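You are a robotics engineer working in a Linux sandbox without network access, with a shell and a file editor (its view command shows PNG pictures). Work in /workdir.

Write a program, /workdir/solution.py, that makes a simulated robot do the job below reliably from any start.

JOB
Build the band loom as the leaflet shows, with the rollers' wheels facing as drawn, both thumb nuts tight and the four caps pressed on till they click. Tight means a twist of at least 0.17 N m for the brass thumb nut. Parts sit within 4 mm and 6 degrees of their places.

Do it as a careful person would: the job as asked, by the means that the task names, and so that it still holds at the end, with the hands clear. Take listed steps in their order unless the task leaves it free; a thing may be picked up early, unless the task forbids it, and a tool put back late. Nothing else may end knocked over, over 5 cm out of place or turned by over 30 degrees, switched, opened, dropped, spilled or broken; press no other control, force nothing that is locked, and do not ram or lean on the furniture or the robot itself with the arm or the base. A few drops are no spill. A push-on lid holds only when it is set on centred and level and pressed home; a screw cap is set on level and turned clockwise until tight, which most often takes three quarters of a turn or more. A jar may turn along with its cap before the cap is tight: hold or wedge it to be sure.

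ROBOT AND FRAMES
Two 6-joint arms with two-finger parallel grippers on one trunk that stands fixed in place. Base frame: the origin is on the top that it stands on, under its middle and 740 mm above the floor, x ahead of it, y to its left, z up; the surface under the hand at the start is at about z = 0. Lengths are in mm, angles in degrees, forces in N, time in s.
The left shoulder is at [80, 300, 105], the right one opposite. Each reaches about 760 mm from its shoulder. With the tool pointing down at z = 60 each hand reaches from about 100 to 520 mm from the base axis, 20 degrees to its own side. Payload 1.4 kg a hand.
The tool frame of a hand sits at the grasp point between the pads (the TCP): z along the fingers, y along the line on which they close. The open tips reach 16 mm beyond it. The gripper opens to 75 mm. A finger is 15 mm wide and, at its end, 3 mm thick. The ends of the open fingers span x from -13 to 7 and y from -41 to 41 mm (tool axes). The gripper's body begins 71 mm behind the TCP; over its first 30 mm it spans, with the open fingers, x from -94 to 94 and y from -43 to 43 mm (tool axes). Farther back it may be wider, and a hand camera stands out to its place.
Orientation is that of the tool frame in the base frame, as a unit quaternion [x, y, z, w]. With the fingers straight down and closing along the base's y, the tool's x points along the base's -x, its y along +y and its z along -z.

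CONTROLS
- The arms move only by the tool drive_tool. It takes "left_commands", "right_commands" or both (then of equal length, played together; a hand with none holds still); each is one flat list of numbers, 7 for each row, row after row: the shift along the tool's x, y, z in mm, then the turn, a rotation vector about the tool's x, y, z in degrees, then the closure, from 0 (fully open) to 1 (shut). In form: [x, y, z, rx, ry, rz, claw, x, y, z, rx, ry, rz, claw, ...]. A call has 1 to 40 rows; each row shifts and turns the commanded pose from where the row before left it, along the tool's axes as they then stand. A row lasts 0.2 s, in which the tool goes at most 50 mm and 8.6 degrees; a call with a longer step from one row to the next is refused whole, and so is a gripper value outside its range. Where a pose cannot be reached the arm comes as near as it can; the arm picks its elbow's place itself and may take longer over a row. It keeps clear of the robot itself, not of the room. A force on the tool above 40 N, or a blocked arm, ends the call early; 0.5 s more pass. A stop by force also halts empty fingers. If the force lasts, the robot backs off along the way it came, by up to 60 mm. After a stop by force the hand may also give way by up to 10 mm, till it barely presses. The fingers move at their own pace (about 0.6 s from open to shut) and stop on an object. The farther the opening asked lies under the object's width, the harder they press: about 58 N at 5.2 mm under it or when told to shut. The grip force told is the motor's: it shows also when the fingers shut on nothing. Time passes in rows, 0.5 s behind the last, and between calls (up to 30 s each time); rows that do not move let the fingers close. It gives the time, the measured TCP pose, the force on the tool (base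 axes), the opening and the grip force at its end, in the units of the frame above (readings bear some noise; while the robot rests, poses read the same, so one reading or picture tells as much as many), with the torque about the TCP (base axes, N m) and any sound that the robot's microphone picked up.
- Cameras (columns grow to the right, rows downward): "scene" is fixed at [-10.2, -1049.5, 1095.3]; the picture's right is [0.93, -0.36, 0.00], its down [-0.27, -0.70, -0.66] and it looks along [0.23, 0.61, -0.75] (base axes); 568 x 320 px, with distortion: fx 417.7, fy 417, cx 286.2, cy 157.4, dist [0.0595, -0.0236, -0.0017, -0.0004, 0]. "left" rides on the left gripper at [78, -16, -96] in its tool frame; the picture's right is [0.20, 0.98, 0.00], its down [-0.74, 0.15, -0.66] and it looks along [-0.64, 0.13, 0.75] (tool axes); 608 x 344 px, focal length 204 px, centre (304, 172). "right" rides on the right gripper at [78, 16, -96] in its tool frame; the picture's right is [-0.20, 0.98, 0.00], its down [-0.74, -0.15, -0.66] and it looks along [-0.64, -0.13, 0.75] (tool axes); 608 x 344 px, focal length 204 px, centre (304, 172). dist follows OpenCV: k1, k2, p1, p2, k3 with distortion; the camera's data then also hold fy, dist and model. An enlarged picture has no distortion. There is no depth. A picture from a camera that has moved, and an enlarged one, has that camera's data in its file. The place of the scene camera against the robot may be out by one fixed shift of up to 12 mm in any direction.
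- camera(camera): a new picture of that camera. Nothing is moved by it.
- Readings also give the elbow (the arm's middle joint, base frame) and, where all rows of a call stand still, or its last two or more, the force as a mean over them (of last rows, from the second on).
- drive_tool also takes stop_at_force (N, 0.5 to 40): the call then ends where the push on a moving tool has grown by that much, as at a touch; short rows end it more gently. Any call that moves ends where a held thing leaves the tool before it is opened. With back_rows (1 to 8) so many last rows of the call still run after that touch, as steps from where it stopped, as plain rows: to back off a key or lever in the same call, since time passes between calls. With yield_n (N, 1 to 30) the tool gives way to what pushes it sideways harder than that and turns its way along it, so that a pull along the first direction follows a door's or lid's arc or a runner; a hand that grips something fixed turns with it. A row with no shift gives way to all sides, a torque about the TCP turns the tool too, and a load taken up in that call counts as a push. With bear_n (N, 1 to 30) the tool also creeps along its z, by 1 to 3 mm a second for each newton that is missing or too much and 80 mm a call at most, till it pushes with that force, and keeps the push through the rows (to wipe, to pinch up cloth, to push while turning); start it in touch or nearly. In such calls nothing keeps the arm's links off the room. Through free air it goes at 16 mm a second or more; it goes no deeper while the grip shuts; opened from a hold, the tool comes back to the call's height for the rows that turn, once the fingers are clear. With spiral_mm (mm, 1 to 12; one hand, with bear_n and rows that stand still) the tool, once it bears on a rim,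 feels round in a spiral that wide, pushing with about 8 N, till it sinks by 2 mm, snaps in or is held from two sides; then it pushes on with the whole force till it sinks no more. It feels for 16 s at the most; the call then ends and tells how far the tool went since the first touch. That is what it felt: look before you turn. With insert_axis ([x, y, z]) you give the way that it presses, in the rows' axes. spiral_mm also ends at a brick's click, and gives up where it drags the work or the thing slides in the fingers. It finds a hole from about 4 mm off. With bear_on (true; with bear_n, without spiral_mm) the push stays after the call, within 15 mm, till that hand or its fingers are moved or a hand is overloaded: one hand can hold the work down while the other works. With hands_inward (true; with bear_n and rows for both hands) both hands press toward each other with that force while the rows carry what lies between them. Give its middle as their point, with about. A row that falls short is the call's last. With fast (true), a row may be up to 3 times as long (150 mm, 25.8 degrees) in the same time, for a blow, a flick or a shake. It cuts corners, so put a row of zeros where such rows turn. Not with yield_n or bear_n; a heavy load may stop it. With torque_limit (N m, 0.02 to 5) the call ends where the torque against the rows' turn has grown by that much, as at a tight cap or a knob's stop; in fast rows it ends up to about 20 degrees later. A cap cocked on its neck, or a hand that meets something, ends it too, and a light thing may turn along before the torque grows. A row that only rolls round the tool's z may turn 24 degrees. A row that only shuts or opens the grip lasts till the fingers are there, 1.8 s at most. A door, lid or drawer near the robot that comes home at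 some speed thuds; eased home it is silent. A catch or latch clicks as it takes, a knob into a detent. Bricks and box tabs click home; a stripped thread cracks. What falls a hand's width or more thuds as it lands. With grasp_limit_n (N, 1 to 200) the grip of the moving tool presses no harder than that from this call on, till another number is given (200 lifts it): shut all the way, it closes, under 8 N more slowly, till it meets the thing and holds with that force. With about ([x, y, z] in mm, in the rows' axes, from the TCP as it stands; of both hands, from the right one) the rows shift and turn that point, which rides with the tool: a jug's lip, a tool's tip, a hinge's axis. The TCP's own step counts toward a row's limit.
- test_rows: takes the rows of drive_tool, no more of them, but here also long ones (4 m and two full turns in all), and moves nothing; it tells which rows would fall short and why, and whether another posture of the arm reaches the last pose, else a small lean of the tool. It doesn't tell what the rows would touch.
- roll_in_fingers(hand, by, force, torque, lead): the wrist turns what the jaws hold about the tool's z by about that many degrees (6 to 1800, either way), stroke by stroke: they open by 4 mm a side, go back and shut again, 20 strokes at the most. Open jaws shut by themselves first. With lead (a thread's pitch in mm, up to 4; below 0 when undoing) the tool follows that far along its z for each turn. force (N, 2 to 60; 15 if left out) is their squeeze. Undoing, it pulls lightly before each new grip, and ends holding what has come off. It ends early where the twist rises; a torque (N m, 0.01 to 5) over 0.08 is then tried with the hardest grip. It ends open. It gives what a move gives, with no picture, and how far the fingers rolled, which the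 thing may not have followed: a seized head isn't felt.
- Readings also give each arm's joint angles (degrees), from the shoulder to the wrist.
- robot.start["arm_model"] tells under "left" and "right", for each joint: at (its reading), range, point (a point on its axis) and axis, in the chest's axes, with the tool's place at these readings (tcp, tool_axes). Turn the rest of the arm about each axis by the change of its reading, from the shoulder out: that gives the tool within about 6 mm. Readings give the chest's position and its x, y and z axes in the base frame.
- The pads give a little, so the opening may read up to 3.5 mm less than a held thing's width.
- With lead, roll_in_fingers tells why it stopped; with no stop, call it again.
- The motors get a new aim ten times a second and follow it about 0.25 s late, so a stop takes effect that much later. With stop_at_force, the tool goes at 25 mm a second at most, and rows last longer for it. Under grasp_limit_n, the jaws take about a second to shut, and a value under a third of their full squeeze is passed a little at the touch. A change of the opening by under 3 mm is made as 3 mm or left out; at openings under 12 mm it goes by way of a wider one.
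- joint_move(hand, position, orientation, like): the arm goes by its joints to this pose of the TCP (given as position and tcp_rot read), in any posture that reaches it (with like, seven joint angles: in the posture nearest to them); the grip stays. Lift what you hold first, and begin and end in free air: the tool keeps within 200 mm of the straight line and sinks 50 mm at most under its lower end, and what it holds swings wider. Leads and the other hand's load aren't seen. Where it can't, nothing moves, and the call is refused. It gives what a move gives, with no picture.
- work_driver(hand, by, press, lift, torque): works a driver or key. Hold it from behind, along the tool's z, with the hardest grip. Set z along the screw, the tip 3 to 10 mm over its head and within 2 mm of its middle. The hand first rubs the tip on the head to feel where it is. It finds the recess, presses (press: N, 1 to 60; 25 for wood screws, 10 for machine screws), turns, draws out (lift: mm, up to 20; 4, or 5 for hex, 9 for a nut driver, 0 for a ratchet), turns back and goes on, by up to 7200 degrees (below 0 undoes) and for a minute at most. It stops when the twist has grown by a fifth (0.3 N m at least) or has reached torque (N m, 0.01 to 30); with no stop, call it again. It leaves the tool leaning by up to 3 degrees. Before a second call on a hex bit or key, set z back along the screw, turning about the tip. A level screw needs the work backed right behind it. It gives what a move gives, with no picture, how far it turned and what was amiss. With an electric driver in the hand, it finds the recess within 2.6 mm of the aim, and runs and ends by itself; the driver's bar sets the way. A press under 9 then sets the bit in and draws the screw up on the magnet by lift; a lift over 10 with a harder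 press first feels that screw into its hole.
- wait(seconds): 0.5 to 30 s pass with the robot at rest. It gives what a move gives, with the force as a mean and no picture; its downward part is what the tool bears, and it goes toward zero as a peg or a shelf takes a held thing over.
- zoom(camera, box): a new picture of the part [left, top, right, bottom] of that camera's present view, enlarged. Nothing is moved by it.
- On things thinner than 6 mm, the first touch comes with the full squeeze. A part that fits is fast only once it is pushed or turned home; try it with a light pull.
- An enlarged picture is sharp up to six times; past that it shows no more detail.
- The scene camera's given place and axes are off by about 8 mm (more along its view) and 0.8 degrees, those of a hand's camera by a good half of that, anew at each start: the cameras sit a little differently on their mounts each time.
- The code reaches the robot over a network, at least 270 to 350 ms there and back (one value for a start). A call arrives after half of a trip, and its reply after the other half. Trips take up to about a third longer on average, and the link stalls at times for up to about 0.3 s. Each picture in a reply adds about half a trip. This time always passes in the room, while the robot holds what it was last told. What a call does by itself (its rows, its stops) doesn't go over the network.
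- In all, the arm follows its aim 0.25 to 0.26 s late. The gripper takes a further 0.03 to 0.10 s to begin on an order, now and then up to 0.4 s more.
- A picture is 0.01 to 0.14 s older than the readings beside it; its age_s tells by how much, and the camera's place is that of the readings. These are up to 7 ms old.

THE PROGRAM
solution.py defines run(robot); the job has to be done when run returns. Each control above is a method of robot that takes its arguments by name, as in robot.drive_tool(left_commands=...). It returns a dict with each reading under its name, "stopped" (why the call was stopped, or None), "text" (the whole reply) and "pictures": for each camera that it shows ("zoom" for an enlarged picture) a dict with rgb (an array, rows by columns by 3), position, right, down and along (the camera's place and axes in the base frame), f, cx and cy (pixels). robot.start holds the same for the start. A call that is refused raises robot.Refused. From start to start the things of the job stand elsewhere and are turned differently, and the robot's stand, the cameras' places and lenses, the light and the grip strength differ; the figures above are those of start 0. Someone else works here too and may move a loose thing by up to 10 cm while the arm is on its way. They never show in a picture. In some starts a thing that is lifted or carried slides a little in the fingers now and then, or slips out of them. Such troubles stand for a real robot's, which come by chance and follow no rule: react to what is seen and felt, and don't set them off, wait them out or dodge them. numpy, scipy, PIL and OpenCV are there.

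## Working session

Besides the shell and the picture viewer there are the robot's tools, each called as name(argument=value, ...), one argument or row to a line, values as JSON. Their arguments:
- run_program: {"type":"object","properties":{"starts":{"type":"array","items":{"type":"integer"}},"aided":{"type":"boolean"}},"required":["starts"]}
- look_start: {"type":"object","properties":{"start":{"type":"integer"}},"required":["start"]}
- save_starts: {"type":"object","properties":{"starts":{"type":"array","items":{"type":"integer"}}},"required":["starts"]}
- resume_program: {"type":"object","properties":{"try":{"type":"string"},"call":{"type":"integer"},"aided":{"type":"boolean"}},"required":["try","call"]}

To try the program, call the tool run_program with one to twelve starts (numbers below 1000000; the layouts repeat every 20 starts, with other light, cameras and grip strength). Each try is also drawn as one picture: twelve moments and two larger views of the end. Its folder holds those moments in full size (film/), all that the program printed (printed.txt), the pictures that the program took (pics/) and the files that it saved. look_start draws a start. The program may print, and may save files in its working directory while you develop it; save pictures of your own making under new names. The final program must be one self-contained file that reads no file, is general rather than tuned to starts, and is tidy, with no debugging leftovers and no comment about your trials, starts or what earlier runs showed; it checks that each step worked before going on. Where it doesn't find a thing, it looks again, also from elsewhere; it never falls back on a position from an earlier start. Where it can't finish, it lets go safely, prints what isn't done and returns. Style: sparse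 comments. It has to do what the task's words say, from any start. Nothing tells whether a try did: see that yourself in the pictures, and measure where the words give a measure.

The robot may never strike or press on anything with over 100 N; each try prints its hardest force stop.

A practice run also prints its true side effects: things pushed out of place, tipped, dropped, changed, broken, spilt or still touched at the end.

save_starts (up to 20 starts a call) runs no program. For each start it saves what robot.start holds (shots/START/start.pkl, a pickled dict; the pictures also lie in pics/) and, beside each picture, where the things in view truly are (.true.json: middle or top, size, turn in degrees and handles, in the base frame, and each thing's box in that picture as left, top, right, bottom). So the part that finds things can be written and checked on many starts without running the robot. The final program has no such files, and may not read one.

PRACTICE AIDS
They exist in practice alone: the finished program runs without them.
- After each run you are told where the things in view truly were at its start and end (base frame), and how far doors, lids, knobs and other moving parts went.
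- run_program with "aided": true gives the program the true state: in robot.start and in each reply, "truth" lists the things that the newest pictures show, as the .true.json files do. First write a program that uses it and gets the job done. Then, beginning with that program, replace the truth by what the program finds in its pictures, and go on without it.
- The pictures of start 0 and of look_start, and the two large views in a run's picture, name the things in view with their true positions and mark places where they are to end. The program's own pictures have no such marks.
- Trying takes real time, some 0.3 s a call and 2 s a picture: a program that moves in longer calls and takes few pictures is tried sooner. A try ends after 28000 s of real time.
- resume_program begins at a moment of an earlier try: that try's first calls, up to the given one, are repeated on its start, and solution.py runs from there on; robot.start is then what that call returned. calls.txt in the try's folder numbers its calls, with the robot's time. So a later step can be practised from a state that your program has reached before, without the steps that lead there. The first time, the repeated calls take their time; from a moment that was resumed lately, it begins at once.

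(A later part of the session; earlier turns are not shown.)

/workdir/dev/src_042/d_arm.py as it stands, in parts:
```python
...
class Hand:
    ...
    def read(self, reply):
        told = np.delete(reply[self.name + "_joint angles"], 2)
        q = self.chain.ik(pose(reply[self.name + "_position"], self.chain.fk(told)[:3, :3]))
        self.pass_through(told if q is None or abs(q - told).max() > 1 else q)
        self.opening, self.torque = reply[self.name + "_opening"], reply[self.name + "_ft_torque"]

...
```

run_program(
  starts=[104,106,111,112,113,116,117,102,103,105,108,109],
)

```text
start 104: the program ran to its end; ended at 2119 s after 1515 calls; force stops 0; side effects: none; picture: runs/042_start104/film.png
truly, at the start (base frame, mm): notched loom post middle [258.0, 220.0, 54.0], turned -92.0 degrees; notched loom post middle [323.0, 217.0, 54.0], turned -92.0 degrees; notched loom post middle [255.0, 138.0, 54.0], turned -92.0 degrees; notched loom post middle [319.0, 135.0, 54.0], turned -92.0 degrees; green cloth roller middle [326.0, -388.0, 30.0], turned -90.0 degrees; red warp roller middle [326.0, -460.0, 30.0], turned -90.0 degrees; white warp comb middle [429.0, 124.0, 47.0], turned -92.0 degrees; orange card pack middle [423.0, 208.0, 37.0], turned -92.0 degrees; brown clamp bar middle [462.0, -389.0, 14.0], turned -90.0 degrees; black post cap middle [441.0, -221.0, 10.0], turned -40.0 degrees; black post cap middle [515.0, -277.0, 10.0], turned -78.0 degrees; brass thumb nut middle [228.0, -368.0, 9.0], turned 14.0 degrees; brass thumb nut middle [364.0, -538.0, 7.0], turned -86.0 degrees; green round bead middle [332.0, 325.0, 17.0], turned -90.0 degrees; wooden top ring middle [442.0, 380.0, 22.0], turned -90.0 degrees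; grey parts board middle [382.0, 380.0, 9.0], turned -90.0 degrees
truly, at the end (base frame, mm): notched loom post middle [378.0, -5.0, 55.0], turned -90.0 degrees; notched loom post middle [286.0, -6.0, 55.0], turned -90.0 degrees; notched loom post middle [287.0, -276.0, 55.0], turned -90.0 degrees; green cloth roller middle [327.0, -6.0, 67.0], turned -90.0 degrees; red warp roller middle [328.0, -276.0, 67.0], turned -90.0 degrees; white warp comb middle [333.0, -214.0, 48.0], turned -90.0 degrees; orange card pack middle [332.0, -149.0, 38.0], turned 90.0 degrees; brown clamp bar middle [332.0, -74.0, 73.0], turned -90.0 degrees; black post cap middle [286.0, -6.0, 102.0], turned -89.0 degrees; black post cap middle [379.0, -275.0, 102.0], turned -90.0 degrees; black post cap middle [287.0, -276.0, 102.0], turned -90.0 degrees; black post cap middle [378.0, -5.0, 102.0], turned 90.0 degrees; brass thumb nut middle [366.0, -74.0, 85.0], turned 33.0 degrees; brass thumb nut middle [298.0, -75.0, 85.0], turned 128.0 degrees; brass dome nut middle [274.0, 435.0, 17.0], turned 90.0 degrees; candle stand base middle [357.0, 580.0, 62.0], turned -90.0 degrees
truly, parts that move: teal kit box left side turns from 90 (shut) to 0 (open) degrees: 0 at the start, 0 to 0 on the way, 0 at the end; teal kit box left back ear turns from 90 (shut) to 0 (open) degrees: 0 at the start, 0 to 0 on the way, 0 at the end; teal kit box left lid wing turns from 90 (shut) to 0 (open) degrees: 0 at the start, 0 to 0 on the way, 0 at the end
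143 Trying the nut again: the nut lies otherwise than planned
196 Trying the nut again: the nut lies otherwise than planned
1377 Trying the comb again: the comb does not go in
The loom is built.

start 106: the program ran to its end; ended at 1977 s after 1375 calls; force stops 0; side effects: none; picture: runs/042_start106/film.png
truly, at the start (base frame, mm): notched loom post middle [247.0, 245.0, 54.0], turned -94.0 degrees; notched loom post middle [312.0, 241.0, 54.0], turned -94.0 degrees; notched loom post middle [242.0, 163.0, 54.0], turned -94.0 degrees; notched loom post middle [307.0, 159.0, 54.0], turned -94.0 degrees; green cloth roller middle [245.0, -327.0, 30.0], turned -89.0 degrees; red warp roller middle [245.0, -399.0, 30.0], turned -89.0 degrees; white warp comb middle [416.0, 145.0, 47.0], turned -94.0 degrees; orange card pack middle [412.0, 229.0, 37.0], turned -94.0 degrees; brown clamp bar middle [467.0, -76.0, 6.0], turned -165.0 degrees; black post cap middle [428.0, 39.0, 10.0], turned -4.0 degrees; black post cap middle [128.0, -100.0, 10.0], turned 36.0 degrees; black post cap middle [444.0, -217.0, 10.0], turned 11.0 degrees; black post cap middle [503.0, -224.0, 10.0], turned 129.0 degrees; brass thumb nut middle [349.0, -532.0, 7.0], turned 84.0 degrees; brass thumb nut middle [425.0, -483.0, 7.0], turned 88.0 degrees; green round bead middle [332.0, 375.0, 17.0], turned -90.0 degrees
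truly, at the end (base frame, mm): notched loom post middle [378.0, 46.0, 55.0], turned -90.0 degrees; notched loom post middle [286.0, 46.0, 55.0], turned -90.0 degrees; notched loom post middle [378.0, -224.0, 55.0], turned -90.0 degrees; notched loom post middle [286.0, -224.0, 55.0], turned -90.0 degrees; green cloth roller middle [325.0, 46.0, 67.0], turned -90.0 degrees; red warp roller middle [327.0, -224.0, 67.0], turned -90.0 degrees; white warp comb middle [332.0, -163.0, 48.0], turned -90.0 degrees; orange card pack middle [332.0, -97.0, 38.0], turned -90.0 degrees; brown clamp bar middle [332.0, -24.0, 73.0], turned 90.0 degrees; black post cap middle [378.0, 46.0, 102.0], turned -90.0 degrees; black post cap middle [378.0, -224.0, 102.0], turned -90.0 degrees; black post cap middle [286.0, -224.0, 102.0], turned 90.0 degrees; brass thumb nut middle [298.0, -23.0, 85.0], turned -145.0 degrees; brass thumb nut middle [366.0, -23.0, 85.0], turned -129.0 degrees; brass dome nut middle [274.0, 485.0, 17.0], turned 90.0 degrees; brass candle cup middle [332.0, 465.0, 25.0], turned -90.0 degrees
truly, parts that move: teal kit box left side turns from 90 (shut) to 0 (open) degrees: 0 at the start, 0 to 0 on the way, 0 at the end; teal kit box left lid wing turns from 90 (shut) to 0 (open) degrees: 0 at the start, 0 to 0 on the way, 0 at the end; teal kit box left back ear turns from 90 (shut) to 0 (open) degrees: 0 at the start, 0 to 0 on the way, 0 at the end
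1268 Trying the comb again: the comb does not go in
The loom is built.

start 111: the program ran to its end; ended at 2051 s after 1654 calls; force stops 0; side effects: none; picture: runs/042_start111/film.png
truly, at the start (base frame, mm): notched loom post middle [260.0, 259.0, 54.0], turned -93.0 degrees; notched loom post middle [325.0, 256.0, 54.0], turned -93.0 degrees; notched loom post middle [255.0, 177.0, 54.0], turned -93.0 degrees; notched loom post middle [320.0, 174.0, 54.0], turned -93.0 degrees; green cloth roller middle [326.0, -338.0, 30.0], turned -90.0 degrees; red warp roller middle [326.0, -410.0, 30.0], turned -90.0 degrees; white warp comb middle [430.0, 161.0, 47.0], turned -93.0 degrees; orange card pack middle [424.0, 245.0, 37.0], turned -93.0 degrees; brown clamp bar middle [467.0, -221.0, 6.0], turned 116.0 degrees; black post cap middle [451.0, -118.0, 10.0], turned 132.0 degrees; black post cap middle [472.0, -51.0, 10.0], turned -2.0 degrees; black post cap middle [470.0, -498.0, 10.0], turned -71.0 degrees; brass thumb nut middle [451.0, -377.0, 15.0], turned -129.0 degrees; brass thumb nut middle [201.0, -348.0, 7.0], turned 35.0 degrees; blue parts board middle [382.0, -375.0, 16.0], turned -90.0 degrees; green round bead middle [332.0, 375.0, 17.0], turned -90.0 degrees
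truly, at the end (base frame, mm): notched loom post middle [379.0, 45.0, 55.0], turned -90.0 degrees; notched loom post middle [287.0, 45.0, 55.0], turned -90.0 degrees; notched loom post middle [378.0, -225.0, 55.0], turned -90.0 degrees; notched loom post middle [286.0, -225.0, 55.0], turned -90.0 degrees; green cloth roller middle [328.0, 45.0, 67.0], turned -90.0 degrees; red warp roller middle [328.0, -225.0, 67.0], turned -90.0 degrees; white warp comb middle [332.0, -164.0, 48.0], turned -90.0 degrees; orange card pack middle [333.0, -98.0, 38.0], turned -90.0 degrees; brown clamp bar middle [333.0, -24.0, 73.0], turned 90.0 degrees; black post cap middle [378.0, -225.0, 102.0], turned 90.0 degrees; black post cap middle [286.0, -225.0, 102.0], turned 90.0 degrees; brass thumb nut middle [299.0, -24.0, 85.0], turned 59.0 degrees; brass thumb nut middle [367.0, -24.0, 85.0], turned 71.0 degrees; brass dome nut middle [274.0, 485.0, 17.0], turned 90.0 degrees; brass candle cup middle [332.0, 465.0, 25.0], turned -90.0 degrees; brass dome nut middle [274.0, 430.0, 17.0], turned 90.0 degrees
truly, parts that move: teal kit box left side turns from 90 (shut) to 0 (open) degrees: 0 at the start, 0 to 0 on the way, 0 at the end; teal kit box left back ear turns from 90 (shut) to 0 (open) degrees: 0 at the start, 0 to 0 on the way, 0 at the end
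The loom is built.

start 112: the program ran to its end; ended at 1714 s after 1106 calls; force stops 0; side effects: none; picture: runs/042_start112/film.png
truly, at the start (base frame, mm): notched loom post middle [239.0, 271.0, 54.0], turned -91.0 degrees; notched loom post middle [304.0, 271.0, 54.0], turned -91.0 degrees; notched loom post middle [238.0, 189.0, 54.0], turned -91.0 degrees; notched loom post middle [303.0, 189.0, 54.0], turned -91.0 degrees; green cloth roller middle [314.0, -339.0, 30.0], turned -87.0 degrees; red warp roller middle [318.0, -410.0, 30.0], turned -87.0 degrees; white warp comb middle [413.0, 180.0, 47.0], turned -91.0 degrees; orange card pack middle [404.0, 265.0, 37.0], turned -91.0 degrees; brown clamp bar middle [605.0, -482.0, 6.0], turned 150.0 degrees; black post cap middle [185.0, -87.0, 10.0], turned 118.0 degrees; black post cap middle [216.0, -22.0, 10.0], turned -128.0 degrees; black post cap middle [484.0, -111.0, 10.0], turned -100.0 degrees; brass thumb nut middle [440.0, -48.0, 7.0], turned 172.0 degrees; brass thumb nut middle [457.0, -518.0, 7.0], turned -96.0 degrees; blue parts rack middle [343.0, 229.0, 10.0], turned -91.0 degrees; blue parts board middle [372.0, -372.0, 16.0], turned -87.0 degrees
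truly, at the end (base frame, mm): notched loom post middle [379.0, 48.0, 55.0], turned -90.0 degrees; notched loom post middle [287.0, 48.0, 55.0], turned -90.0 degrees; notched loom post middle [378.0, -223.0, 55.0], turned -90.0 degrees; notched loom post middle [286.0, -222.0, 55.0], turned -90.0 degrees; green cloth roller middle [329.0, 48.0, 67.0], turned -90.0 degrees; red warp roller middle [327.0, -222.0, 67.0], turned -90.0 degrees; white warp comb middle [332.0, -161.0, 48.0], turned -90.0 degrees; orange card pack middle [333.0, -95.0, 38.0], turned -90.0 degrees; brown clamp bar middle [333.0, -21.0, 73.0], turned 90.0 degrees; black post cap middle [286.0, -222.0, 102.0], turned 90.0 degrees; black post cap middle [379.0, 48.0, 102.0], turned -91.0 degrees; black post cap middle [378.0, -223.0, 102.0], turned -91.0 degrees; brass thumb nut middle [367.0, -21.0, 85.0], turned -127.0 degrees; brass thumb nut middle [299.0, -21.0, 85.0], turned -16.0 degrees; brass dome nut middle [274.0, 485.0, 17.0], turned 90.0 degrees; brass candle cup middle [332.0, 465.0, 25.0], turned -90.0 degrees
truly, parts that move: teal kit box left side turns from 90 (shut) to 0 (open) degrees: 0 at the start, 0 to 0 on the way, 0 at the end; teal kit box left lid wing turns from 90 (shut) to 0 (open) degrees: 0 at the start, 0 to 0 on the way, 0 at the end
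869 Trying the cap again: the cap is not where it was
The loom is built.

start 113: the program ran to its end; ended at 1912 s after 1223 calls; force stops 0; side effects: none; picture: runs/042_start113/film.png
truly, at the start (base frame, mm): notched loom post middle [271.0, 250.0, 54.0], turned -92.0 degrees; notched loom post middle [336.0, 248.0, 54.0], turned -92.0 degrees; notched loom post middle [268.0, 168.0, 54.0], turned -92.0 degrees; notched loom post middle [333.0, 166.0, 54.0], turned -92.0 degrees; green cloth roller middle [326.0, -338.0, 30.0], turned -90.0 degrees; red warp roller middle [326.0, -410.0, 30.0], turned -90.0 degrees; white warp comb middle [442.0, 155.0, 47.0], turned -92.0 degrees; orange card pack middle [436.0, 239.0, 37.0], turned -92.0 degrees; brown clamp bar middle [462.0, -339.0, 14.0], turned -90.0 degrees; black post cap middle [486.0, -251.0, 10.0], turned -129.0 degrees; black post cap middle [194.0, -150.0, 10.0], turned -127.0 degrees; black post cap middle [436.0, -180.0, 10.0], turned 65.0 degrees; black post cap middle [486.0, -125.0, 10.0], turned -148.0 degrees; brass thumb nut middle [304.0, -520.0, 7.0], turned 148.0 degrees; brass thumb nut middle [494.0, 33.0, 7.0], turned -101.0 degrees; blue parts board middle [382.0, -375.0, 16.0], turned -90.0 degrees
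truly, at the end (base frame, mm): notched loom post middle [378.0, 45.0, 55.0], turned -90.0 degrees; notched loom post middle [286.0, 46.0, 55.0], turned -90.0 degrees; notched loom post middle [378.0, -224.0, 55.0], turned -90.0 degrees; notched loom post middle [286.0, -225.0, 55.0], turned -90.0 degrees; green cloth roller middle [327.0, 45.0, 67.0], turned -90.0 degrees; red warp roller middle [327.0, -225.0, 67.0], turned -90.0 degrees; white warp comb middle [332.0, -164.0, 48.0], turned -90.0 degrees; orange card pack middle [332.0, -97.0, 38.0], turned -90.0 degrees; brown clamp bar middle [332.0, -24.0, 73.0], turned -90.0 degrees; black post cap middle [286.0, -225.0, 102.0], turned -90.0 degrees; black post cap middle [286.0, 46.0, 102.0], turned -90.0 degrees; black post cap middle [378.0, -224.0, 102.0], turned 90.0 degrees; black post cap middle [378.0, 45.0, 102.0], turned -90.0 degrees; brass thumb nut middle [298.0, -24.0, 85.0], turned 42.0 degrees; brass thumb nut middle [366.0, -23.0, 85.0], turned -113.0 degrees; brass dome nut middle [274.0, 485.0, 17.0], turned 90.0 degrees
truly, parts that move: teal kit box left side turns from 90 (shut) to 0 (open) degrees: 0 at the start, 0 to 0 on the way, 0 at the end; teal kit box left back ear turns from 90 (shut) to 0 (open) degrees: 0 at the start, 0 to 0 on the way, 0 at the end; teal kit box left lid wing turns from 90 (shut) to 0 (open) degrees: 0 at the start, 0 to 0 on the way, 0 at the end
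351 Trying the nut again: stopped in row 7 (right hand): the held thing left the tool; the commanded pose is now the measured one
727 Trying the post again: out of reach
The loom is built.

start 116: the program ran to its end; ended at 1689 s after 1148 calls; force stops 0; side effects: none; picture: runs/042_start116/film.png
truly, at the start (base frame, mm): notched loom post middle [198.0, 219.0, 54.0], turned -92.0 degrees; notched loom post middle [263.0, 216.0, 54.0], turned -92.0 degrees; notched loom post middle [195.0, 137.0, 54.0], turned -92.0 degrees; notched loom post middle [260.0, 134.0, 54.0], turned -92.0 degrees; green cloth roller middle [276.0, -388.0, 30.0], turned -90.0 degrees; red warp roller middle [276.0, -460.0, 30.0], turned -90.0 degrees; white warp comb middle [369.0, 123.0, 47.0], turned -92.0 degrees; orange card pack middle [363.0, 207.0, 37.0], turned -92.0 degrees; brown clamp bar middle [415.0, -451.0, 14.0], turned 105.0 degrees; black post cap middle [457.0, -38.0, 10.0], turned 58.0 degrees; black post cap middle [455.0, -239.0, 10.0], turned -21.0 degrees; black post cap middle [381.0, -109.0, 10.0], turned 15.0 degrees; black post cap middle [162.0, -233.0, 10.0], turned -124.0 degrees; brass thumb nut middle [192.0, -572.0, 7.0], turned -27.0 degrees; brass thumb nut middle [425.0, -569.0, 7.0], turned 9.0 degrees; wooden top ring middle [392.0, 380.0, 22.0], turned -90.0 degrees
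truly, at the end (base frame, mm): notched loom post middle [328.0, -7.0, 55.0], turned -90.0 degrees; notched loom post middle [236.0, -7.0, 55.0], turned -90.0 degrees; notched loom post middle [328.0, -277.0, 55.0], turned -90.0 degrees; notched loom post middle [236.0, -277.0, 55.0], turned -90.0 degrees; green cloth roller middle [277.0, -7.0, 67.0], turned -90.0 degrees; red warp roller middle [275.0, -277.0, 67.0], turned -90.0 degrees; white warp comb middle [282.0, -216.0, 48.0], turned -90.0 degrees; orange card pack middle [282.0, -151.0, 38.0], turned -90.0 degrees; brown clamp bar middle [282.0, -76.0, 73.0], turned 90.0 degrees; black post cap middle [328.0, -7.0, 102.0], turned 90.0 degrees; black post cap middle [236.0, -277.0, 102.0], turned 90.0 degrees; black post cap middle [236.0, -7.0, 102.0], turned 90.0 degrees; black post cap middle [328.0, -277.0, 102.0], turned 89.0 degrees; brass thumb nut middle [248.0, -76.0, 85.0], turned 106.0 degrees; brass thumb nut middle [316.0, -76.0, 85.0], turned -92.0 degrees; candle stand base middle [307.0, 580.0, 62.0], turned -90.0 degrees
truly, parts that move: teal kit box left lid wing turns from 90 (shut) to 0 (open) degrees: 0 at the start, 0 to 0 on the way, 0 at the end; teal kit box left side turns from 90 (shut) to 0 (open) degrees: 0 at the start, 0 to 0 on the way, 0 at the end
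843 Trying the red roller again: the red roller does not seem to sit right
The loom is built.

start 117: the program ran to its end; ended at 1838 s after 1201 calls; force stops 0; side effects: none; picture: runs/042_start117/film.png
truly, at the start (base frame, mm): notched loom post middle [275.0, 166.0, 54.0], turned -92.0 degrees; notched loom post middle [340.0, 163.0, 54.0], turned -92.0 degrees; notched loom post middle [272.0, 84.0, 54.0], turned -92.0 degrees; notched loom post middle [337.0, 81.0, 54.0], turned -92.0 degrees; green cloth roller middle [307.0, -439.0, 30.0], turned -90.0 degrees; red warp roller middle [308.0, -511.0, 30.0], turned -90.0 degrees; white warp comb middle [446.0, 70.0, 47.0], turned -92.0 degrees; orange card pack middle [440.0, 155.0, 37.0], turned -92.0 degrees; brown clamp bar middle [471.0, -487.0, 14.0], turned 161.0 degrees; black post cap middle [153.0, -201.0, 10.0], turned -20.0 degrees; black post cap middle [466.0, -171.0, 10.0], turned -174.0 degrees; black post cap middle [497.0, -291.0, 10.0], turned 96.0 degrees; black post cap middle [470.0, -28.0, 10.0], turned -52.0 degrees; brass thumb nut middle [443.0, -254.0, 7.0], turned -21.0 degrees; brass thumb nut middle [255.0, -629.0, 7.0], turned 119.0 degrees; wooden top ring middle [442.0, 330.0, 22.0], turned -90.0 degrees
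truly, at the end (base frame, mm): notched loom post middle [380.0, -53.0, 55.0], turned -90.0 degrees; notched loom post middle [287.0, -52.0, 55.0], turned -90.0 degrees; notched loom post middle [378.0, -323.0, 55.0], turned -90.0 degrees; notched loom post middle [286.0, -322.0, 55.0], turned -90.0 degrees; green cloth roller middle [328.0, -53.0, 67.0], turned -90.0 degrees; red warp roller middle [328.0, -323.0, 67.0], turned -90.0 degrees; white warp comb middle [333.0, -262.0, 48.0], turned -90.0 degrees; orange card pack middle [333.0, -196.0, 38.0], turned -90.0 degrees; brown clamp bar middle [333.0, -121.0, 73.0], turned 89.0 degrees; black post cap middle [378.0, -323.0, 102.0], turned -90.0 degrees; black post cap middle [287.0, -52.0, 102.0], turned -91.0 degrees; black post cap middle [286.0, -322.0, 102.0], turned 90.0 degrees; black post cap middle [380.0, -53.0, 102.0], turned -90.0 degrees; brass thumb nut middle [367.0, -122.0, 85.0], turned 94.0 degrees; brass thumb nut middle [299.0, -121.0, 85.0], turned -37.0 degrees; candle stand base middle [357.0, 530.0, 62.0], turned -90.0 degrees
truly, parts that move: teal kit box left side turns from 90 (shut) to 0 (open) degrees: 0 at the start, 0 to 0 on the way, 0 at the end
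898 Trying the cap again: the cap is not where it was
991 Trying the cap again: the cap lies otherwise than planned
1013 Trying the cap again: the cap is not seen in the fingers
1185 Trying the card pack again: the card pack does not seem to sit right
The loom is built.

start 102: the program ran to its end; ended at 1718 s after 1051 calls; force stops 0; side effects: none; picture: runs/042_start102/film.png
truly, at the start (base frame, mm): notched loom post middle [269.0, 171.0, 54.0], turned -94.0 degrees; notched loom post middle [334.0, 166.0, 54.0], turned -94.0 degrees; notched loom post middle [263.0, 89.0, 54.0], turned -94.0 degrees; notched loom post middle [328.0, 84.0, 54.0], turned -94.0 degrees; green cloth roller middle [326.0, -438.0, 30.0], turned -90.0 degrees; red warp roller middle [326.0, -510.0, 30.0], turned -90.0 degrees; white warp comb middle [437.0, 69.0, 47.0], turned -94.0 degrees; orange card pack middle [433.0, 153.0, 37.0], turned -94.0 degrees; brown clamp bar middle [600.0, -568.0, 6.0], turned 112.0 degrees; black post cap middle [469.0, -248.0, 10.0], turned 132.0 degrees; black post cap middle [492.0, -338.0, 10.0], turned 32.0 degrees; black post cap middle [451.0, -158.0, 10.0], turned -84.0 degrees; black post cap middle [497.0, -77.0, 10.0], turned 4.0 degrees; brass thumb nut middle [241.0, -610.0, 7.0], turned 29.0 degrees; brass thumb nut middle [199.0, -522.0, 7.0], turned 27.0 degrees; wooden top ring middle [442.0, 330.0, 22.0], turned -90.0 degrees
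truly, at the end (base frame, mm): notched loom post middle [381.0, -50.0, 55.0], turned -90.0 degrees; notched loom post middle [289.0, -50.0, 55.0], turned -91.0 degrees; notched loom post middle [286.0, -320.0, 55.0], turned -91.0 degrees; green cloth roller middle [330.0, -50.0, 67.0], turned -90.0 degrees; red warp roller middle [325.0, -320.0, 67.0], turned -90.0 degrees; white warp comb middle [333.0, -259.0, 48.0], turned -90.0 degrees; orange card pack middle [333.0, -193.0, 38.0], turned -90.0 degrees; brown clamp bar middle [334.0, -119.0, 73.0], turned 90.0 degrees; black post cap middle [286.0, -320.0, 102.0], turned 89.0 degrees; black post cap middle [289.0, -50.0, 102.0], turned -91.0 degrees; black post cap middle [381.0, -50.0, 102.0], turned -90.0 degrees; brass thumb nut middle [300.0, -119.0, 85.0], turned -118.0 degrees; brass thumb nut middle [368.0, -119.0, 85.0], turned -128.0 degrees; candle stand base middle [357.0, 530.0, 62.0], turned -90.0 degrees; brass dome nut middle [274.0, 385.0, 17.0], turned 90.0 degrees; blue parts board middle [382.0, -475.0, 16.0], turned -90.0 degrees
truly, parts that move: teal kit box left lid wing turns from 90 (shut) to 0 (open) degrees: 0 at the start, 0 to 0 on the way, 0 at the end; teal kit box left side turns from 90 (shut) to 0 (open) degrees: 0 at the start, 0 to 0 on the way, 0 at the end; teal kit box left front ear turns from 90 (shut) to 0 (open) degrees: -0 at the start, -0 to -0 on the way, -0 at the end; teal kit box left back ear turns from 90 (shut) to 0 (open) degrees: 0 at the start, 0 to 0 on the way, 0 at the end
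The loom is built.

start 103: the program ran to its end; ended at 1745 s after 1176 calls; force stops 0; side effects: none; picture: runs/042_start103/film.png
truly, at the start (base frame, mm): notched loom post middle [240.0, 164.0, 54.0], turned -91.0 degrees; notched loom post middle [305.0, 163.0, 54.0], turned -91.0 degrees; notched loom post middle [238.0, 82.0, 54.0], turned -91.0 degrees; notched loom post middle [303.0, 81.0, 54.0], turned -91.0 degrees; green cloth roller middle [326.0, -438.0, 30.0], turned -90.0 degrees; red warp roller middle [326.0, -510.0, 30.0], turned -90.0 degrees; white warp comb middle [413.0, 71.0, 47.0], turned -91.0 degrees; orange card pack middle [405.0, 155.0, 37.0], turned -91.0 degrees; brown clamp bar middle [198.0, -355.0, 6.0], turned -45.0 degrees; black post cap middle [439.0, -13.0, 10.0], turned 0.0 degrees; black post cap middle [430.0, -336.0, 10.0], turned 45.0 degrees; black post cap middle [489.0, -175.0, 10.0], turned 23.0 degrees; black post cap middle [466.0, -275.0, 10.0], turned -61.0 degrees; brass thumb nut middle [345.0, -386.0, 9.0], turned -11.0 degrees; brass thumb nut middle [378.0, -612.0, 7.0], turned -71.0 degrees; wooden top ring middle [442.0, 330.0, 22.0], turned -90.0 degrees
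truly, at the end (base frame, mm): notched loom post middle [378.0, -54.0, 55.0], turned -90.0 degrees; notched loom post middle [286.0, -54.0, 55.0], turned -90.0 degrees; notched loom post middle [378.0, -325.0, 55.0], turned -90.0 degrees; notched loom post middle [286.0, -325.0, 55.0], turned -90.0 degrees; green cloth roller middle [327.0, -54.0, 67.0], turned -89.0 degrees; red warp roller middle [326.0, -325.0, 67.0], turned -90.0 degrees; white warp comb middle [332.0, -264.0, 48.0], turned -90.0 degrees; orange card pack middle [332.0, -198.0, 38.0], turned -90.0 degrees; brown clamp bar middle [332.0, -124.0, 73.0], turned -90.0 degrees; black post cap middle [378.0, -54.0, 102.0], turned 90.0 degrees; black post cap middle [286.0, -325.0, 102.0], turned 90.0 degrees; black post cap middle [286.0, -54.0, 102.0], turned 89.0 degrees; black post cap middle [378.0, -325.0, 102.0], turned -90.0 degrees; brass thumb nut middle [366.0, -124.0, 85.0], turned -29.0 degrees; brass thumb nut middle [298.0, -124.0, 85.0], turned -168.0 degrees; brass candle cup middle [332.0, 365.0, 25.0], turned -90.0 degrees
216 Trying the nut again: the nut lies otherwise than planned
940 Trying the cap again: the cap lies otherwise than planned
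948 Trying the cap again: the cap is not where it was
The loom is built.

start 105: the program ran to its end; ended at 1791 s after 1143 calls; force stops 0; side effects: none; picture: runs/042_start105/film.png
truly, at the start (base frame, mm): notched loom post middle [256.0, 329.0, 54.0], turned -87.0 degrees; notched loom post middle [321.0, 332.0, 54.0], turned -87.0 degrees; notched loom post middle [261.0, 247.0, 54.0], turned -87.0 degrees; notched loom post middle [326.0, 250.0, 54.0], turned -87.0 degrees; green cloth roller middle [312.0, -271.0, 30.0], turned -106.0 degrees; red warp roller middle [293.0, -340.0, 30.0], turned -106.0 degrees; white warp comb middle [436.0, 249.0, 47.0], turned -87.0 degrees; orange card pack middle [421.0, 333.0, 37.0], turned -87.0 degrees; brown clamp bar middle [443.0, -309.0, 14.0], turned -106.0 degrees; black post cap middle [209.0, 53.0, 10.0], turned 22.0 degrees; black post cap middle [488.0, 108.0, 10.0], turned 171.0 degrees; black post cap middle [459.0, 22.0, 10.0], turned 19.0 degrees; black post cap middle [563.0, -376.0, 10.0], turned -140.0 degrees; brass thumb nut middle [507.0, -57.0, 7.0], turned -53.0 degrees; brass thumb nut middle [439.0, -55.0, 7.0], turned 97.0 degrees; blue parts rack middle [364.0, 293.0, 10.0], turned -87.0 degrees
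truly, at the end (base frame, mm): notched loom post middle [285.0, 145.0, 55.0], turned -90.0 degrees; notched loom post middle [377.0, 146.0, 55.0], turned -90.0 degrees; notched loom post middle [286.0, -125.0, 55.0], turned -90.0 degrees; notched loom post middle [378.0, -124.0, 55.0], turned -90.0 degrees; green cloth roller middle [326.0, 146.0, 67.0], turned -90.0 degrees; red warp roller middle [326.0, -124.0, 67.0], turned -90.0 degrees; white warp comb middle [332.0, -64.0, 48.0], turned -90.0 degrees; orange card pack middle [331.0, 2.0, 38.0], turned -90.0 degrees; brown clamp bar middle [330.0, 77.0, 73.0], turned -90.0 degrees; black post cap middle [285.0, 145.0, 102.0], turned 90.0 degrees; black post cap middle [377.0, 146.0, 102.0], turned 91.0 degrees; black post cap middle [378.0, -124.0, 102.0], turned 90.0 degrees; black post cap middle [286.0, -125.0, 102.0], turned -90.0 degrees; brass thumb nut middle [297.0, 76.0, 85.0], turned 59.0 degrees; brass thumb nut middle [365.0, 76.0, 85.0], turned -155.0 degrees; brass dome nut middle [274.0, 530.0, 17.0], turned 90.0 degrees
truly, parts that move: teal kit box left back ear turns from 90 (shut) to 0 (open) degrees: 0 at the start, 0 to 0 on the way, 0 at the end; teal kit box left side turns from 90 (shut) to 0 (open) degrees: 0 at the start, 0 to 0 on the way, 0 at the end
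565 Trying the post again: the post does not seem to sit right
823 Trying the red roller again: the red roller does not seem to sit right
The loom is built.

start 108: the program ran to its end; ended at 1550 s after 1034 calls; force stops 0; side effects: none; picture: runs/042_start108/film.png
truly, at the start (base frame, mm): notched loom post middle [153.0, 157.0, 54.0], turned -89.0 degrees; notched loom post middle [218.0, 158.0, 54.0], turned -89.0 degrees; notched loom post middle [154.0, 75.0, 54.0], turned -89.0 degrees; notched loom post middle [219.0, 76.0, 54.0], turned -89.0 degrees; green cloth roller middle [225.0, -437.0, 30.0], turned -92.0 degrees; red warp roller middle [222.0, -509.0, 30.0], turned -92.0 degrees; white warp comb middle [329.0, 70.0, 47.0], turned -89.0 degrees; orange card pack middle [318.0, 154.0, 37.0], turned -89.0 degrees; brown clamp bar middle [361.0, -443.0, 14.0], turned -92.0 degrees; black post cap middle [363.0, -62.0, 10.0], turned 139.0 degrees; black post cap middle [341.0, -122.0, 10.0], turned -172.0 degrees; black post cap middle [343.0, -230.0, 10.0], turned 100.0 degrees; black post cap middle [373.0, -174.0, 10.0], turned 139.0 degrees; brass thumb nut middle [392.0, -266.0, 7.0], turned 25.0 degrees; brass thumb nut middle [343.0, -614.0, 7.0], turned 33.0 degrees; wooden top ring middle [342.0, 330.0, 22.0], turned -90.0 degrees
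truly, at the end (base frame, mm): notched loom post middle [187.0, -50.0, 55.0], turned -90.0 degrees; notched loom post middle [279.0, -51.0, 55.0], turned -90.0 degrees; notched loom post middle [186.0, -320.0, 55.0], turned -90.0 degrees; notched loom post middle [278.0, -321.0, 55.0], turned -91.0 degrees; green cloth roller middle [228.0, -51.0, 67.0], turned -90.0 degrees; red warp roller middle [227.0, -320.0, 67.0], turned -90.0 degrees; white warp comb middle [232.0, -259.0, 48.0], turned -90.0 degrees; orange card pack middle [233.0, -194.0, 38.0], turned -90.0 degrees; brown clamp bar middle [233.0, -120.0, 73.0], turned -90.0 degrees; black post cap middle [279.0, -51.0, 102.0], turned 91.0 degrees; black post cap middle [187.0, -50.0, 102.0], turned -90.0 degrees; black post cap middle [186.0, -320.0, 102.0], turned 90.0 degrees; black post cap middle [278.0, -321.0, 102.0], turned 89.0 degrees; brass thumb nut middle [267.0, -119.0, 85.0], turned -125.0 degrees; brass thumb nut middle [199.0, -119.0, 85.0], turned 169.0 degrees; candle stand base middle [257.0, 530.0, 62.0], turned -90.0 degrees
truly, parts that move: teal kit box left lid wing turns from 90 (shut) to 0 (open) degrees: 0 at the start, 0 to 0 on the way, 0 at the end
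The loom is built.

start 109: the program ran to its end; ended at 1829 s after 1113 calls; force stops 0; side effects: none; picture: runs/042_start109/film.png
truly, at the start (base frame, mm): notched loom post middle [262.0, 266.0, 54.0], turned -92.0 degrees; notched loom post middle [327.0, 264.0, 54.0], turned -92.0 degrees; notched loom post middle [259.0, 184.0, 54.0], turned -92.0 degrees; notched loom post middle [324.0, 182.0, 54.0], turned -92.0 degrees; green cloth roller middle [316.0, -336.0, 30.0], turned -89.0 degrees; red warp roller middle [317.0, -408.0, 30.0], turned -89.0 degrees; white warp comb middle [433.0, 171.0, 47.0], turned -92.0 degrees; orange card pack middle [427.0, 255.0, 37.0], turned -92.0 degrees; brown clamp bar middle [324.0, -510.0, 6.0], turned 129.0 degrees; black post cap middle [182.0, -102.0, 10.0], turned 143.0 degrees; black post cap middle [221.0, -36.0, 10.0], turned -115.0 degrees; black post cap middle [508.0, -82.0, 10.0], turned -157.0 degrees; black post cap middle [479.0, -220.0, 10.0], turned 112.0 degrees; brass thumb nut middle [467.0, -134.0, 7.0], turned -159.0 degrees; brass thumb nut middle [478.0, -510.0, 7.0], turned 5.0 degrees; blue parts rack middle [365.0, 221.0, 10.0], turned -92.0 degrees
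truly, at the end (base frame, mm): notched loom post middle [285.0, 44.0, 55.0], turned -90.0 degrees; notched loom post middle [378.0, -226.0, 55.0], turned -90.0 degrees; notched loom post middle [286.0, -226.0, 55.0], turned -90.0 degrees; green cloth roller middle [326.0, 44.0, 67.0], turned -90.0 degrees; red warp roller middle [326.0, -225.0, 67.0], turned -90.0 degrees; white warp comb middle [331.0, -165.0, 48.0], turned -89.0 degrees; orange card pack middle [331.0, -98.0, 38.0], turned -90.0 degrees; brown clamp bar middle [330.0, -25.0, 73.0], turned 90.0 degrees; black post cap middle [378.0, -226.0, 102.0], turned 90.0 degrees; black post cap middle [285.0, 44.0, 102.0], turned -90.0 degrees; black post cap middle [286.0, -226.0, 102.0], turned 90.0 degrees; brass thumb nut middle [365.0, -25.0, 85.0], turned -163.0 degrees; brass thumb nut middle [297.0, -25.0, 85.0], turned -81.0 degrees; brass candle cup middle [332.0, 465.0, 25.0], turned -90.0 degrees; teal kit box left side middle [251.0, -657.0, 2.0], turned to 0.0 degrees (shut 90.0, open 0.0); teal kit box left front ear middle [163.0, -657.0, 2.0], turned to -0.0 degrees (shut 90.0, open 0.0)
truly, parts that move: teal kit box left back ear turns from 90 (shut) to 0 (open) degrees: 0 at the start, 0 to 0 on the way, 0 at the end; teal kit box left lid wing turns from 90 (shut) to 0 (open) degrees: 0 at the start, 0 to 0 on the way, 0 at the end; teal kit box left side turns from 90 (shut) to 0 (open) degrees: 0 at the start, 0 to 0 on the way, 0 at the end; teal kit box left front ear turns from 90 (shut) to 0 (open) degrees: -0 at the start, -0 to -0 on the way, -0 at the end
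The loom is built.
```

```bash
cd /workdir; cat > dev/t62.py <<'E'
import glob,re,sys,numpy as np
for r in sys.argv[1:]:
    L=open('/workdir/runs/%s/log.txt'%r).read().split('\n'); on=False; out=[]; offs=[]
    for l in L:
        if 'plan comb' in l:
            if on: break
            on=True
        elif on and ' off ' in l: offs.append(np.array(l.split('[')[1].strip(']').split(),float))
        elif on and ' sunk ' in l:
            a,b=offs[-2],offs[-1]; out.append('(%.1f %.1f t%.1f>%.1f %.0f z%.0f)'%(a[0],a[1],a[3],b[0],b[1],b[2]))
        elif on and ('TROUBLE' in l or 'DONE' in l): out.append(l.split()[1]); break
    print(r,' '.join(out))
E
python3 dev/t62.py 033_start4 034_start4 042_start104 042_start106 038_start40 038_start96 034_start11 042_start116 042_start111 042_start112; grep -n "COMB_SLOT\|CARD_SLOT" src/c_parts.py
```

```text
033_start4 (0.2 -0.5 t-0.5>0.2 -1 z16) (-0.6 0.5 t0.2>-0.2 -1 z16) (-0.2 -0.7 t0.1>0.2 -0 z17) (0.1 0.0 t-0.1>-0.1 9 z16) (-1.9 -0.5 t0.3>-5.6 7 z19) (0.2 -0.0 t0.0>-0.3 7 z16) (0.8 -0.3 t-0.1>0.5 -1 z16) (-0.3 0.2 t0.5>-0.5 -1 z17) (0.4 -0.2 t-0.2>0.1 8 z16) (1.2 -0.5 t-0.5>0.7 -1 z17) (0.2 0.5 t0.1>0.8 -1 z17) (0.7 0.5 t-0.3>-0.1 9 z16) (0.3 -1.4 t-0.3>-0.4 -2 z7) (0.1 -1.6 t-0.3>-0.2 -2 z-1) DONE
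034_start4 (-0.4 0.8 t0.3>-0.3 6 z16) (0.4 -1.4 t0.4>-0.1 -1 z15) (-1.0 0.2 t0.3>-0.2 9 z16) (0.7 -0.5 t-0.1>0.2 -1 z16) (-0.6 1.1 t0.4>0.1 -0 z17) (0.4 1.4 t-0.1>0.5 9 z16) (1.5 0.5 t-0.8>-0.1 9 z15) (1.0 0.6 t0.1>-0.1 7 z15) (0.1 -1.1 t0.4>-0.3 -1 z15) (-1.0 1.6 t0.8>0.2 8 z16) (0.6 0.3 t-0.3>0.1 -1 z16) (-0.9 2.5 t0.2>-0.1 10 z16) (0.9 -0.5 t-0.2>-0.1 -1 z16) (-1.1 1.8 t0.3>0.4 9 z16) (1.2 -0.7 t-0.6>0.2 -1 z16) (-0.1 2.0 t0.2>-0.0 9 z15) (0.2 1.2 t0.2>0.1 8 z16) (1.0 -3.7 t-0.4>-0.5 -3 z-1) DONE
042_start104 (-1.3 1.0 t0.0>-0.7 -1 z17) (-0.3 -0.2 t-0.4>-0.1 9 z17) (2.1 -1.3 t-1.0>-0.1 6 z17) (0.5 -1.5 t0.2>-0.4 6 z17) (-0.2 -1.1 t-0.1>0.0 6 z17) (1.2 -2.6 t-0.4>-0.2 7 z17) (-0.1 -2.8 t0.1>-0.2 5 z17) (0.3 -3.5 t-0.1>-0.5 5 z17) (0.1 -3.1 t-0.2>-0.4 5 z17) (-0.1 -3.4 t-0.3>-0.6 -3 z17) (-0.2 -0.2 t0.0>0.1 7 z18) (2.0 -0.0 t-0.1>-0.3 5 z18) (0.0 -3.3 t-0.4>-0.4 5 z18) (0.2 -3.0 t-0.2>-0.7 6 z18) (-0.1 -1.1 t0.1>-0.1 8 z18) (2.5 -1.4 t-0.4>-0.4 5 z19) (-0.4 -4.6 t0.9>-0.1 6 z17) (0.2 -1.2 t-0.1>-0.7 8 z18) (-0.6 -6.9 t0.3>-0.8 -4 z18) TROUBLE
042_start106 (0.8 -0.6 t-0.6>-0.5 7 z18) (0.4 -1.4 t0.1>-0.4 6 z18) (1.0 -2.8 t-0.6>-0.1 7 z18) (1.2 -0.7 t-0.3>-0.3 6 z18) (-0.7 -1.3 t0.4>-0.1 5 z18) (0.3 -2.0 t-0.2>-0.4 3 z18) (-0.3 -2.9 t0.0>-0.6 6 z18) (1.3 -2.6 t-0.4>-0.5 4 z18) (-0.4 -3.0 t0.1>-0.3 3 z18) (2.0 -2.3 t-0.1>-0.0 8 z18) (1.1 -1.1 t0.4>-0.7 4 z18) (-0.8 -3.2 t0.1>-0.6 5 z18) (1.8 -1.6 t-1.0>-0.2 7 z19) (1.9 -3.5 t0.1>-0.6 4 z18) (0.6 -4.2 t-0.6>-0.1 4 z18) (0.2 -1.3 t0.1>-0.5 7 z19) (1.5 -2.4 t-0.5>-0.2 4 z18) (1.1 -3.8 t0.1>-0.6 5 z19) (0.5 -2.2 t-0.6>-0.4 5 z19) (0.3 -2.0 t-0.1>-0.3 8 z19) TROUBLE
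038_start40 (0.0 0.4 t-0.2>0.0 -1 z16) (-0.4 1.0 t0.3>-0.4 11 z16) (0.8 -1.5 t-0.6>0.0 -1 z16) (-0.3 0.9 t0.5>-0.4 10 z16) (0.8 0.8 t-0.0>0.4 -0 z17) (-0.7 1.5 t0.4>-0.5 12 z16) (2.4 -0.4 t-0.8>0.1 11 z16) (0.3 -1.7 t-0.5>-0.1 -1 z-0) DONE
038_start96 (2.8 -0.1 t-0.3>-0.2 10 z16) (0.3 0.5 t0.9>-0.4 -1 z16) (2.7 0.8 t-0.2>-0.4 10 z16) (1.1 -0.7 t-0.1>-0.3 -1 z16) (-0.6 1.9 t0.6>-0.2 10 z16) (1.9 -1.7 t-0.7>0.3 -1 z16) (-0.5 3.7 t0.9>-0.6 9 z16) (1.3 -1.3 t-1.0>0.3 -1 z-0) DONE
034_start11 (-0.7 -0.2 t-0.3>0.8 4 z17) (-2.8 1.0 t1.1>0.8 3 z17) (-1.2 -2.2 t-0.1>0.9 2 z17) (-0.5 -1.5 t0.2>0.8 2 z17) (-0.7 -1.1 t0.1>0.6 4 z17) (-1.6 -1.5 t-0.2>0.6 0 z18) (-2.1 -1.5 t0.0>0.1 1 z18) (-1.7 0.3 t0.4>0.5 0 z18) (-1.0 -2.9 t-0.2>0.7 0 z17) (-1.1 -3.4 t0.4>0.8 -0 z18) (-1.7 -1.1 t-0.1>0.7 1 z18) (-2.9 -0.9 t0.1>0.7 0 z18) (-1.0 -2.5 t0.0>0.9 -1 z18) (-4.2 0.2 t-0.5>0.3 5 z18) (-4.1 -2.9 t0.1>-0.5 -1 z22) (-2.9 0.2 t-0.3>0.5 3 z19) (-2.3 1.8 t0.9>0.5 3 z19) (-1.3 -6.6 t-0.7>0.8 -6 z4) DONE
042_start116 (0.2 -0.5 t-0.4>-0.2 -1 z-0) DONE
042_start111 (0.3 0.0 t-0.9>-0.1 -1 z1) DONE
042_start112 (-0.5 -0.4 t-0.2>0.5 -1 z1) DONE
5:CARD_SLOT, COMB_SLOT = (8, 0), (74, 0)
20:    return shape.opening(rectangle(59, 12.8) + CARD_SLOT, DECK).opening(rectangle(8.6, 90.6) + COMB_SLOT, DECK)
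```

```bash
cd /workdir; python3 tools/last.py 042_start106 042_start111 042_start112 042_start102 042_start109 042_start117; cat tools/last.py
```

```text
"""last.py RUN... : the last whole pictures that each run took, side by side"""
import sys,glob,cv2,numpy as np,os
rows=[]
for r in sys.argv[1:]:
    f=sorted([p for p in glob.glob('/workdir/runs/%s/pics/*.png'%r) if 'zoom' not in p],key=lambda p:int(os.path.basename(p).split('_')[0]))
    ims=[cv2.imread(p) for p in (f[-1],f[-4])]
    for im,p in zip(ims,(f[-1],f[-4])): cv2.putText(im,r+' '+os.path.basename(p),(5,15),0,0.5,(0,0,255),1)
    rows.append(np.hstack([cv2.resize(i,(608,344)) for i in ims]))
cv2.imwrite('/workdir/view/s.png',np.vstack(rows))
```

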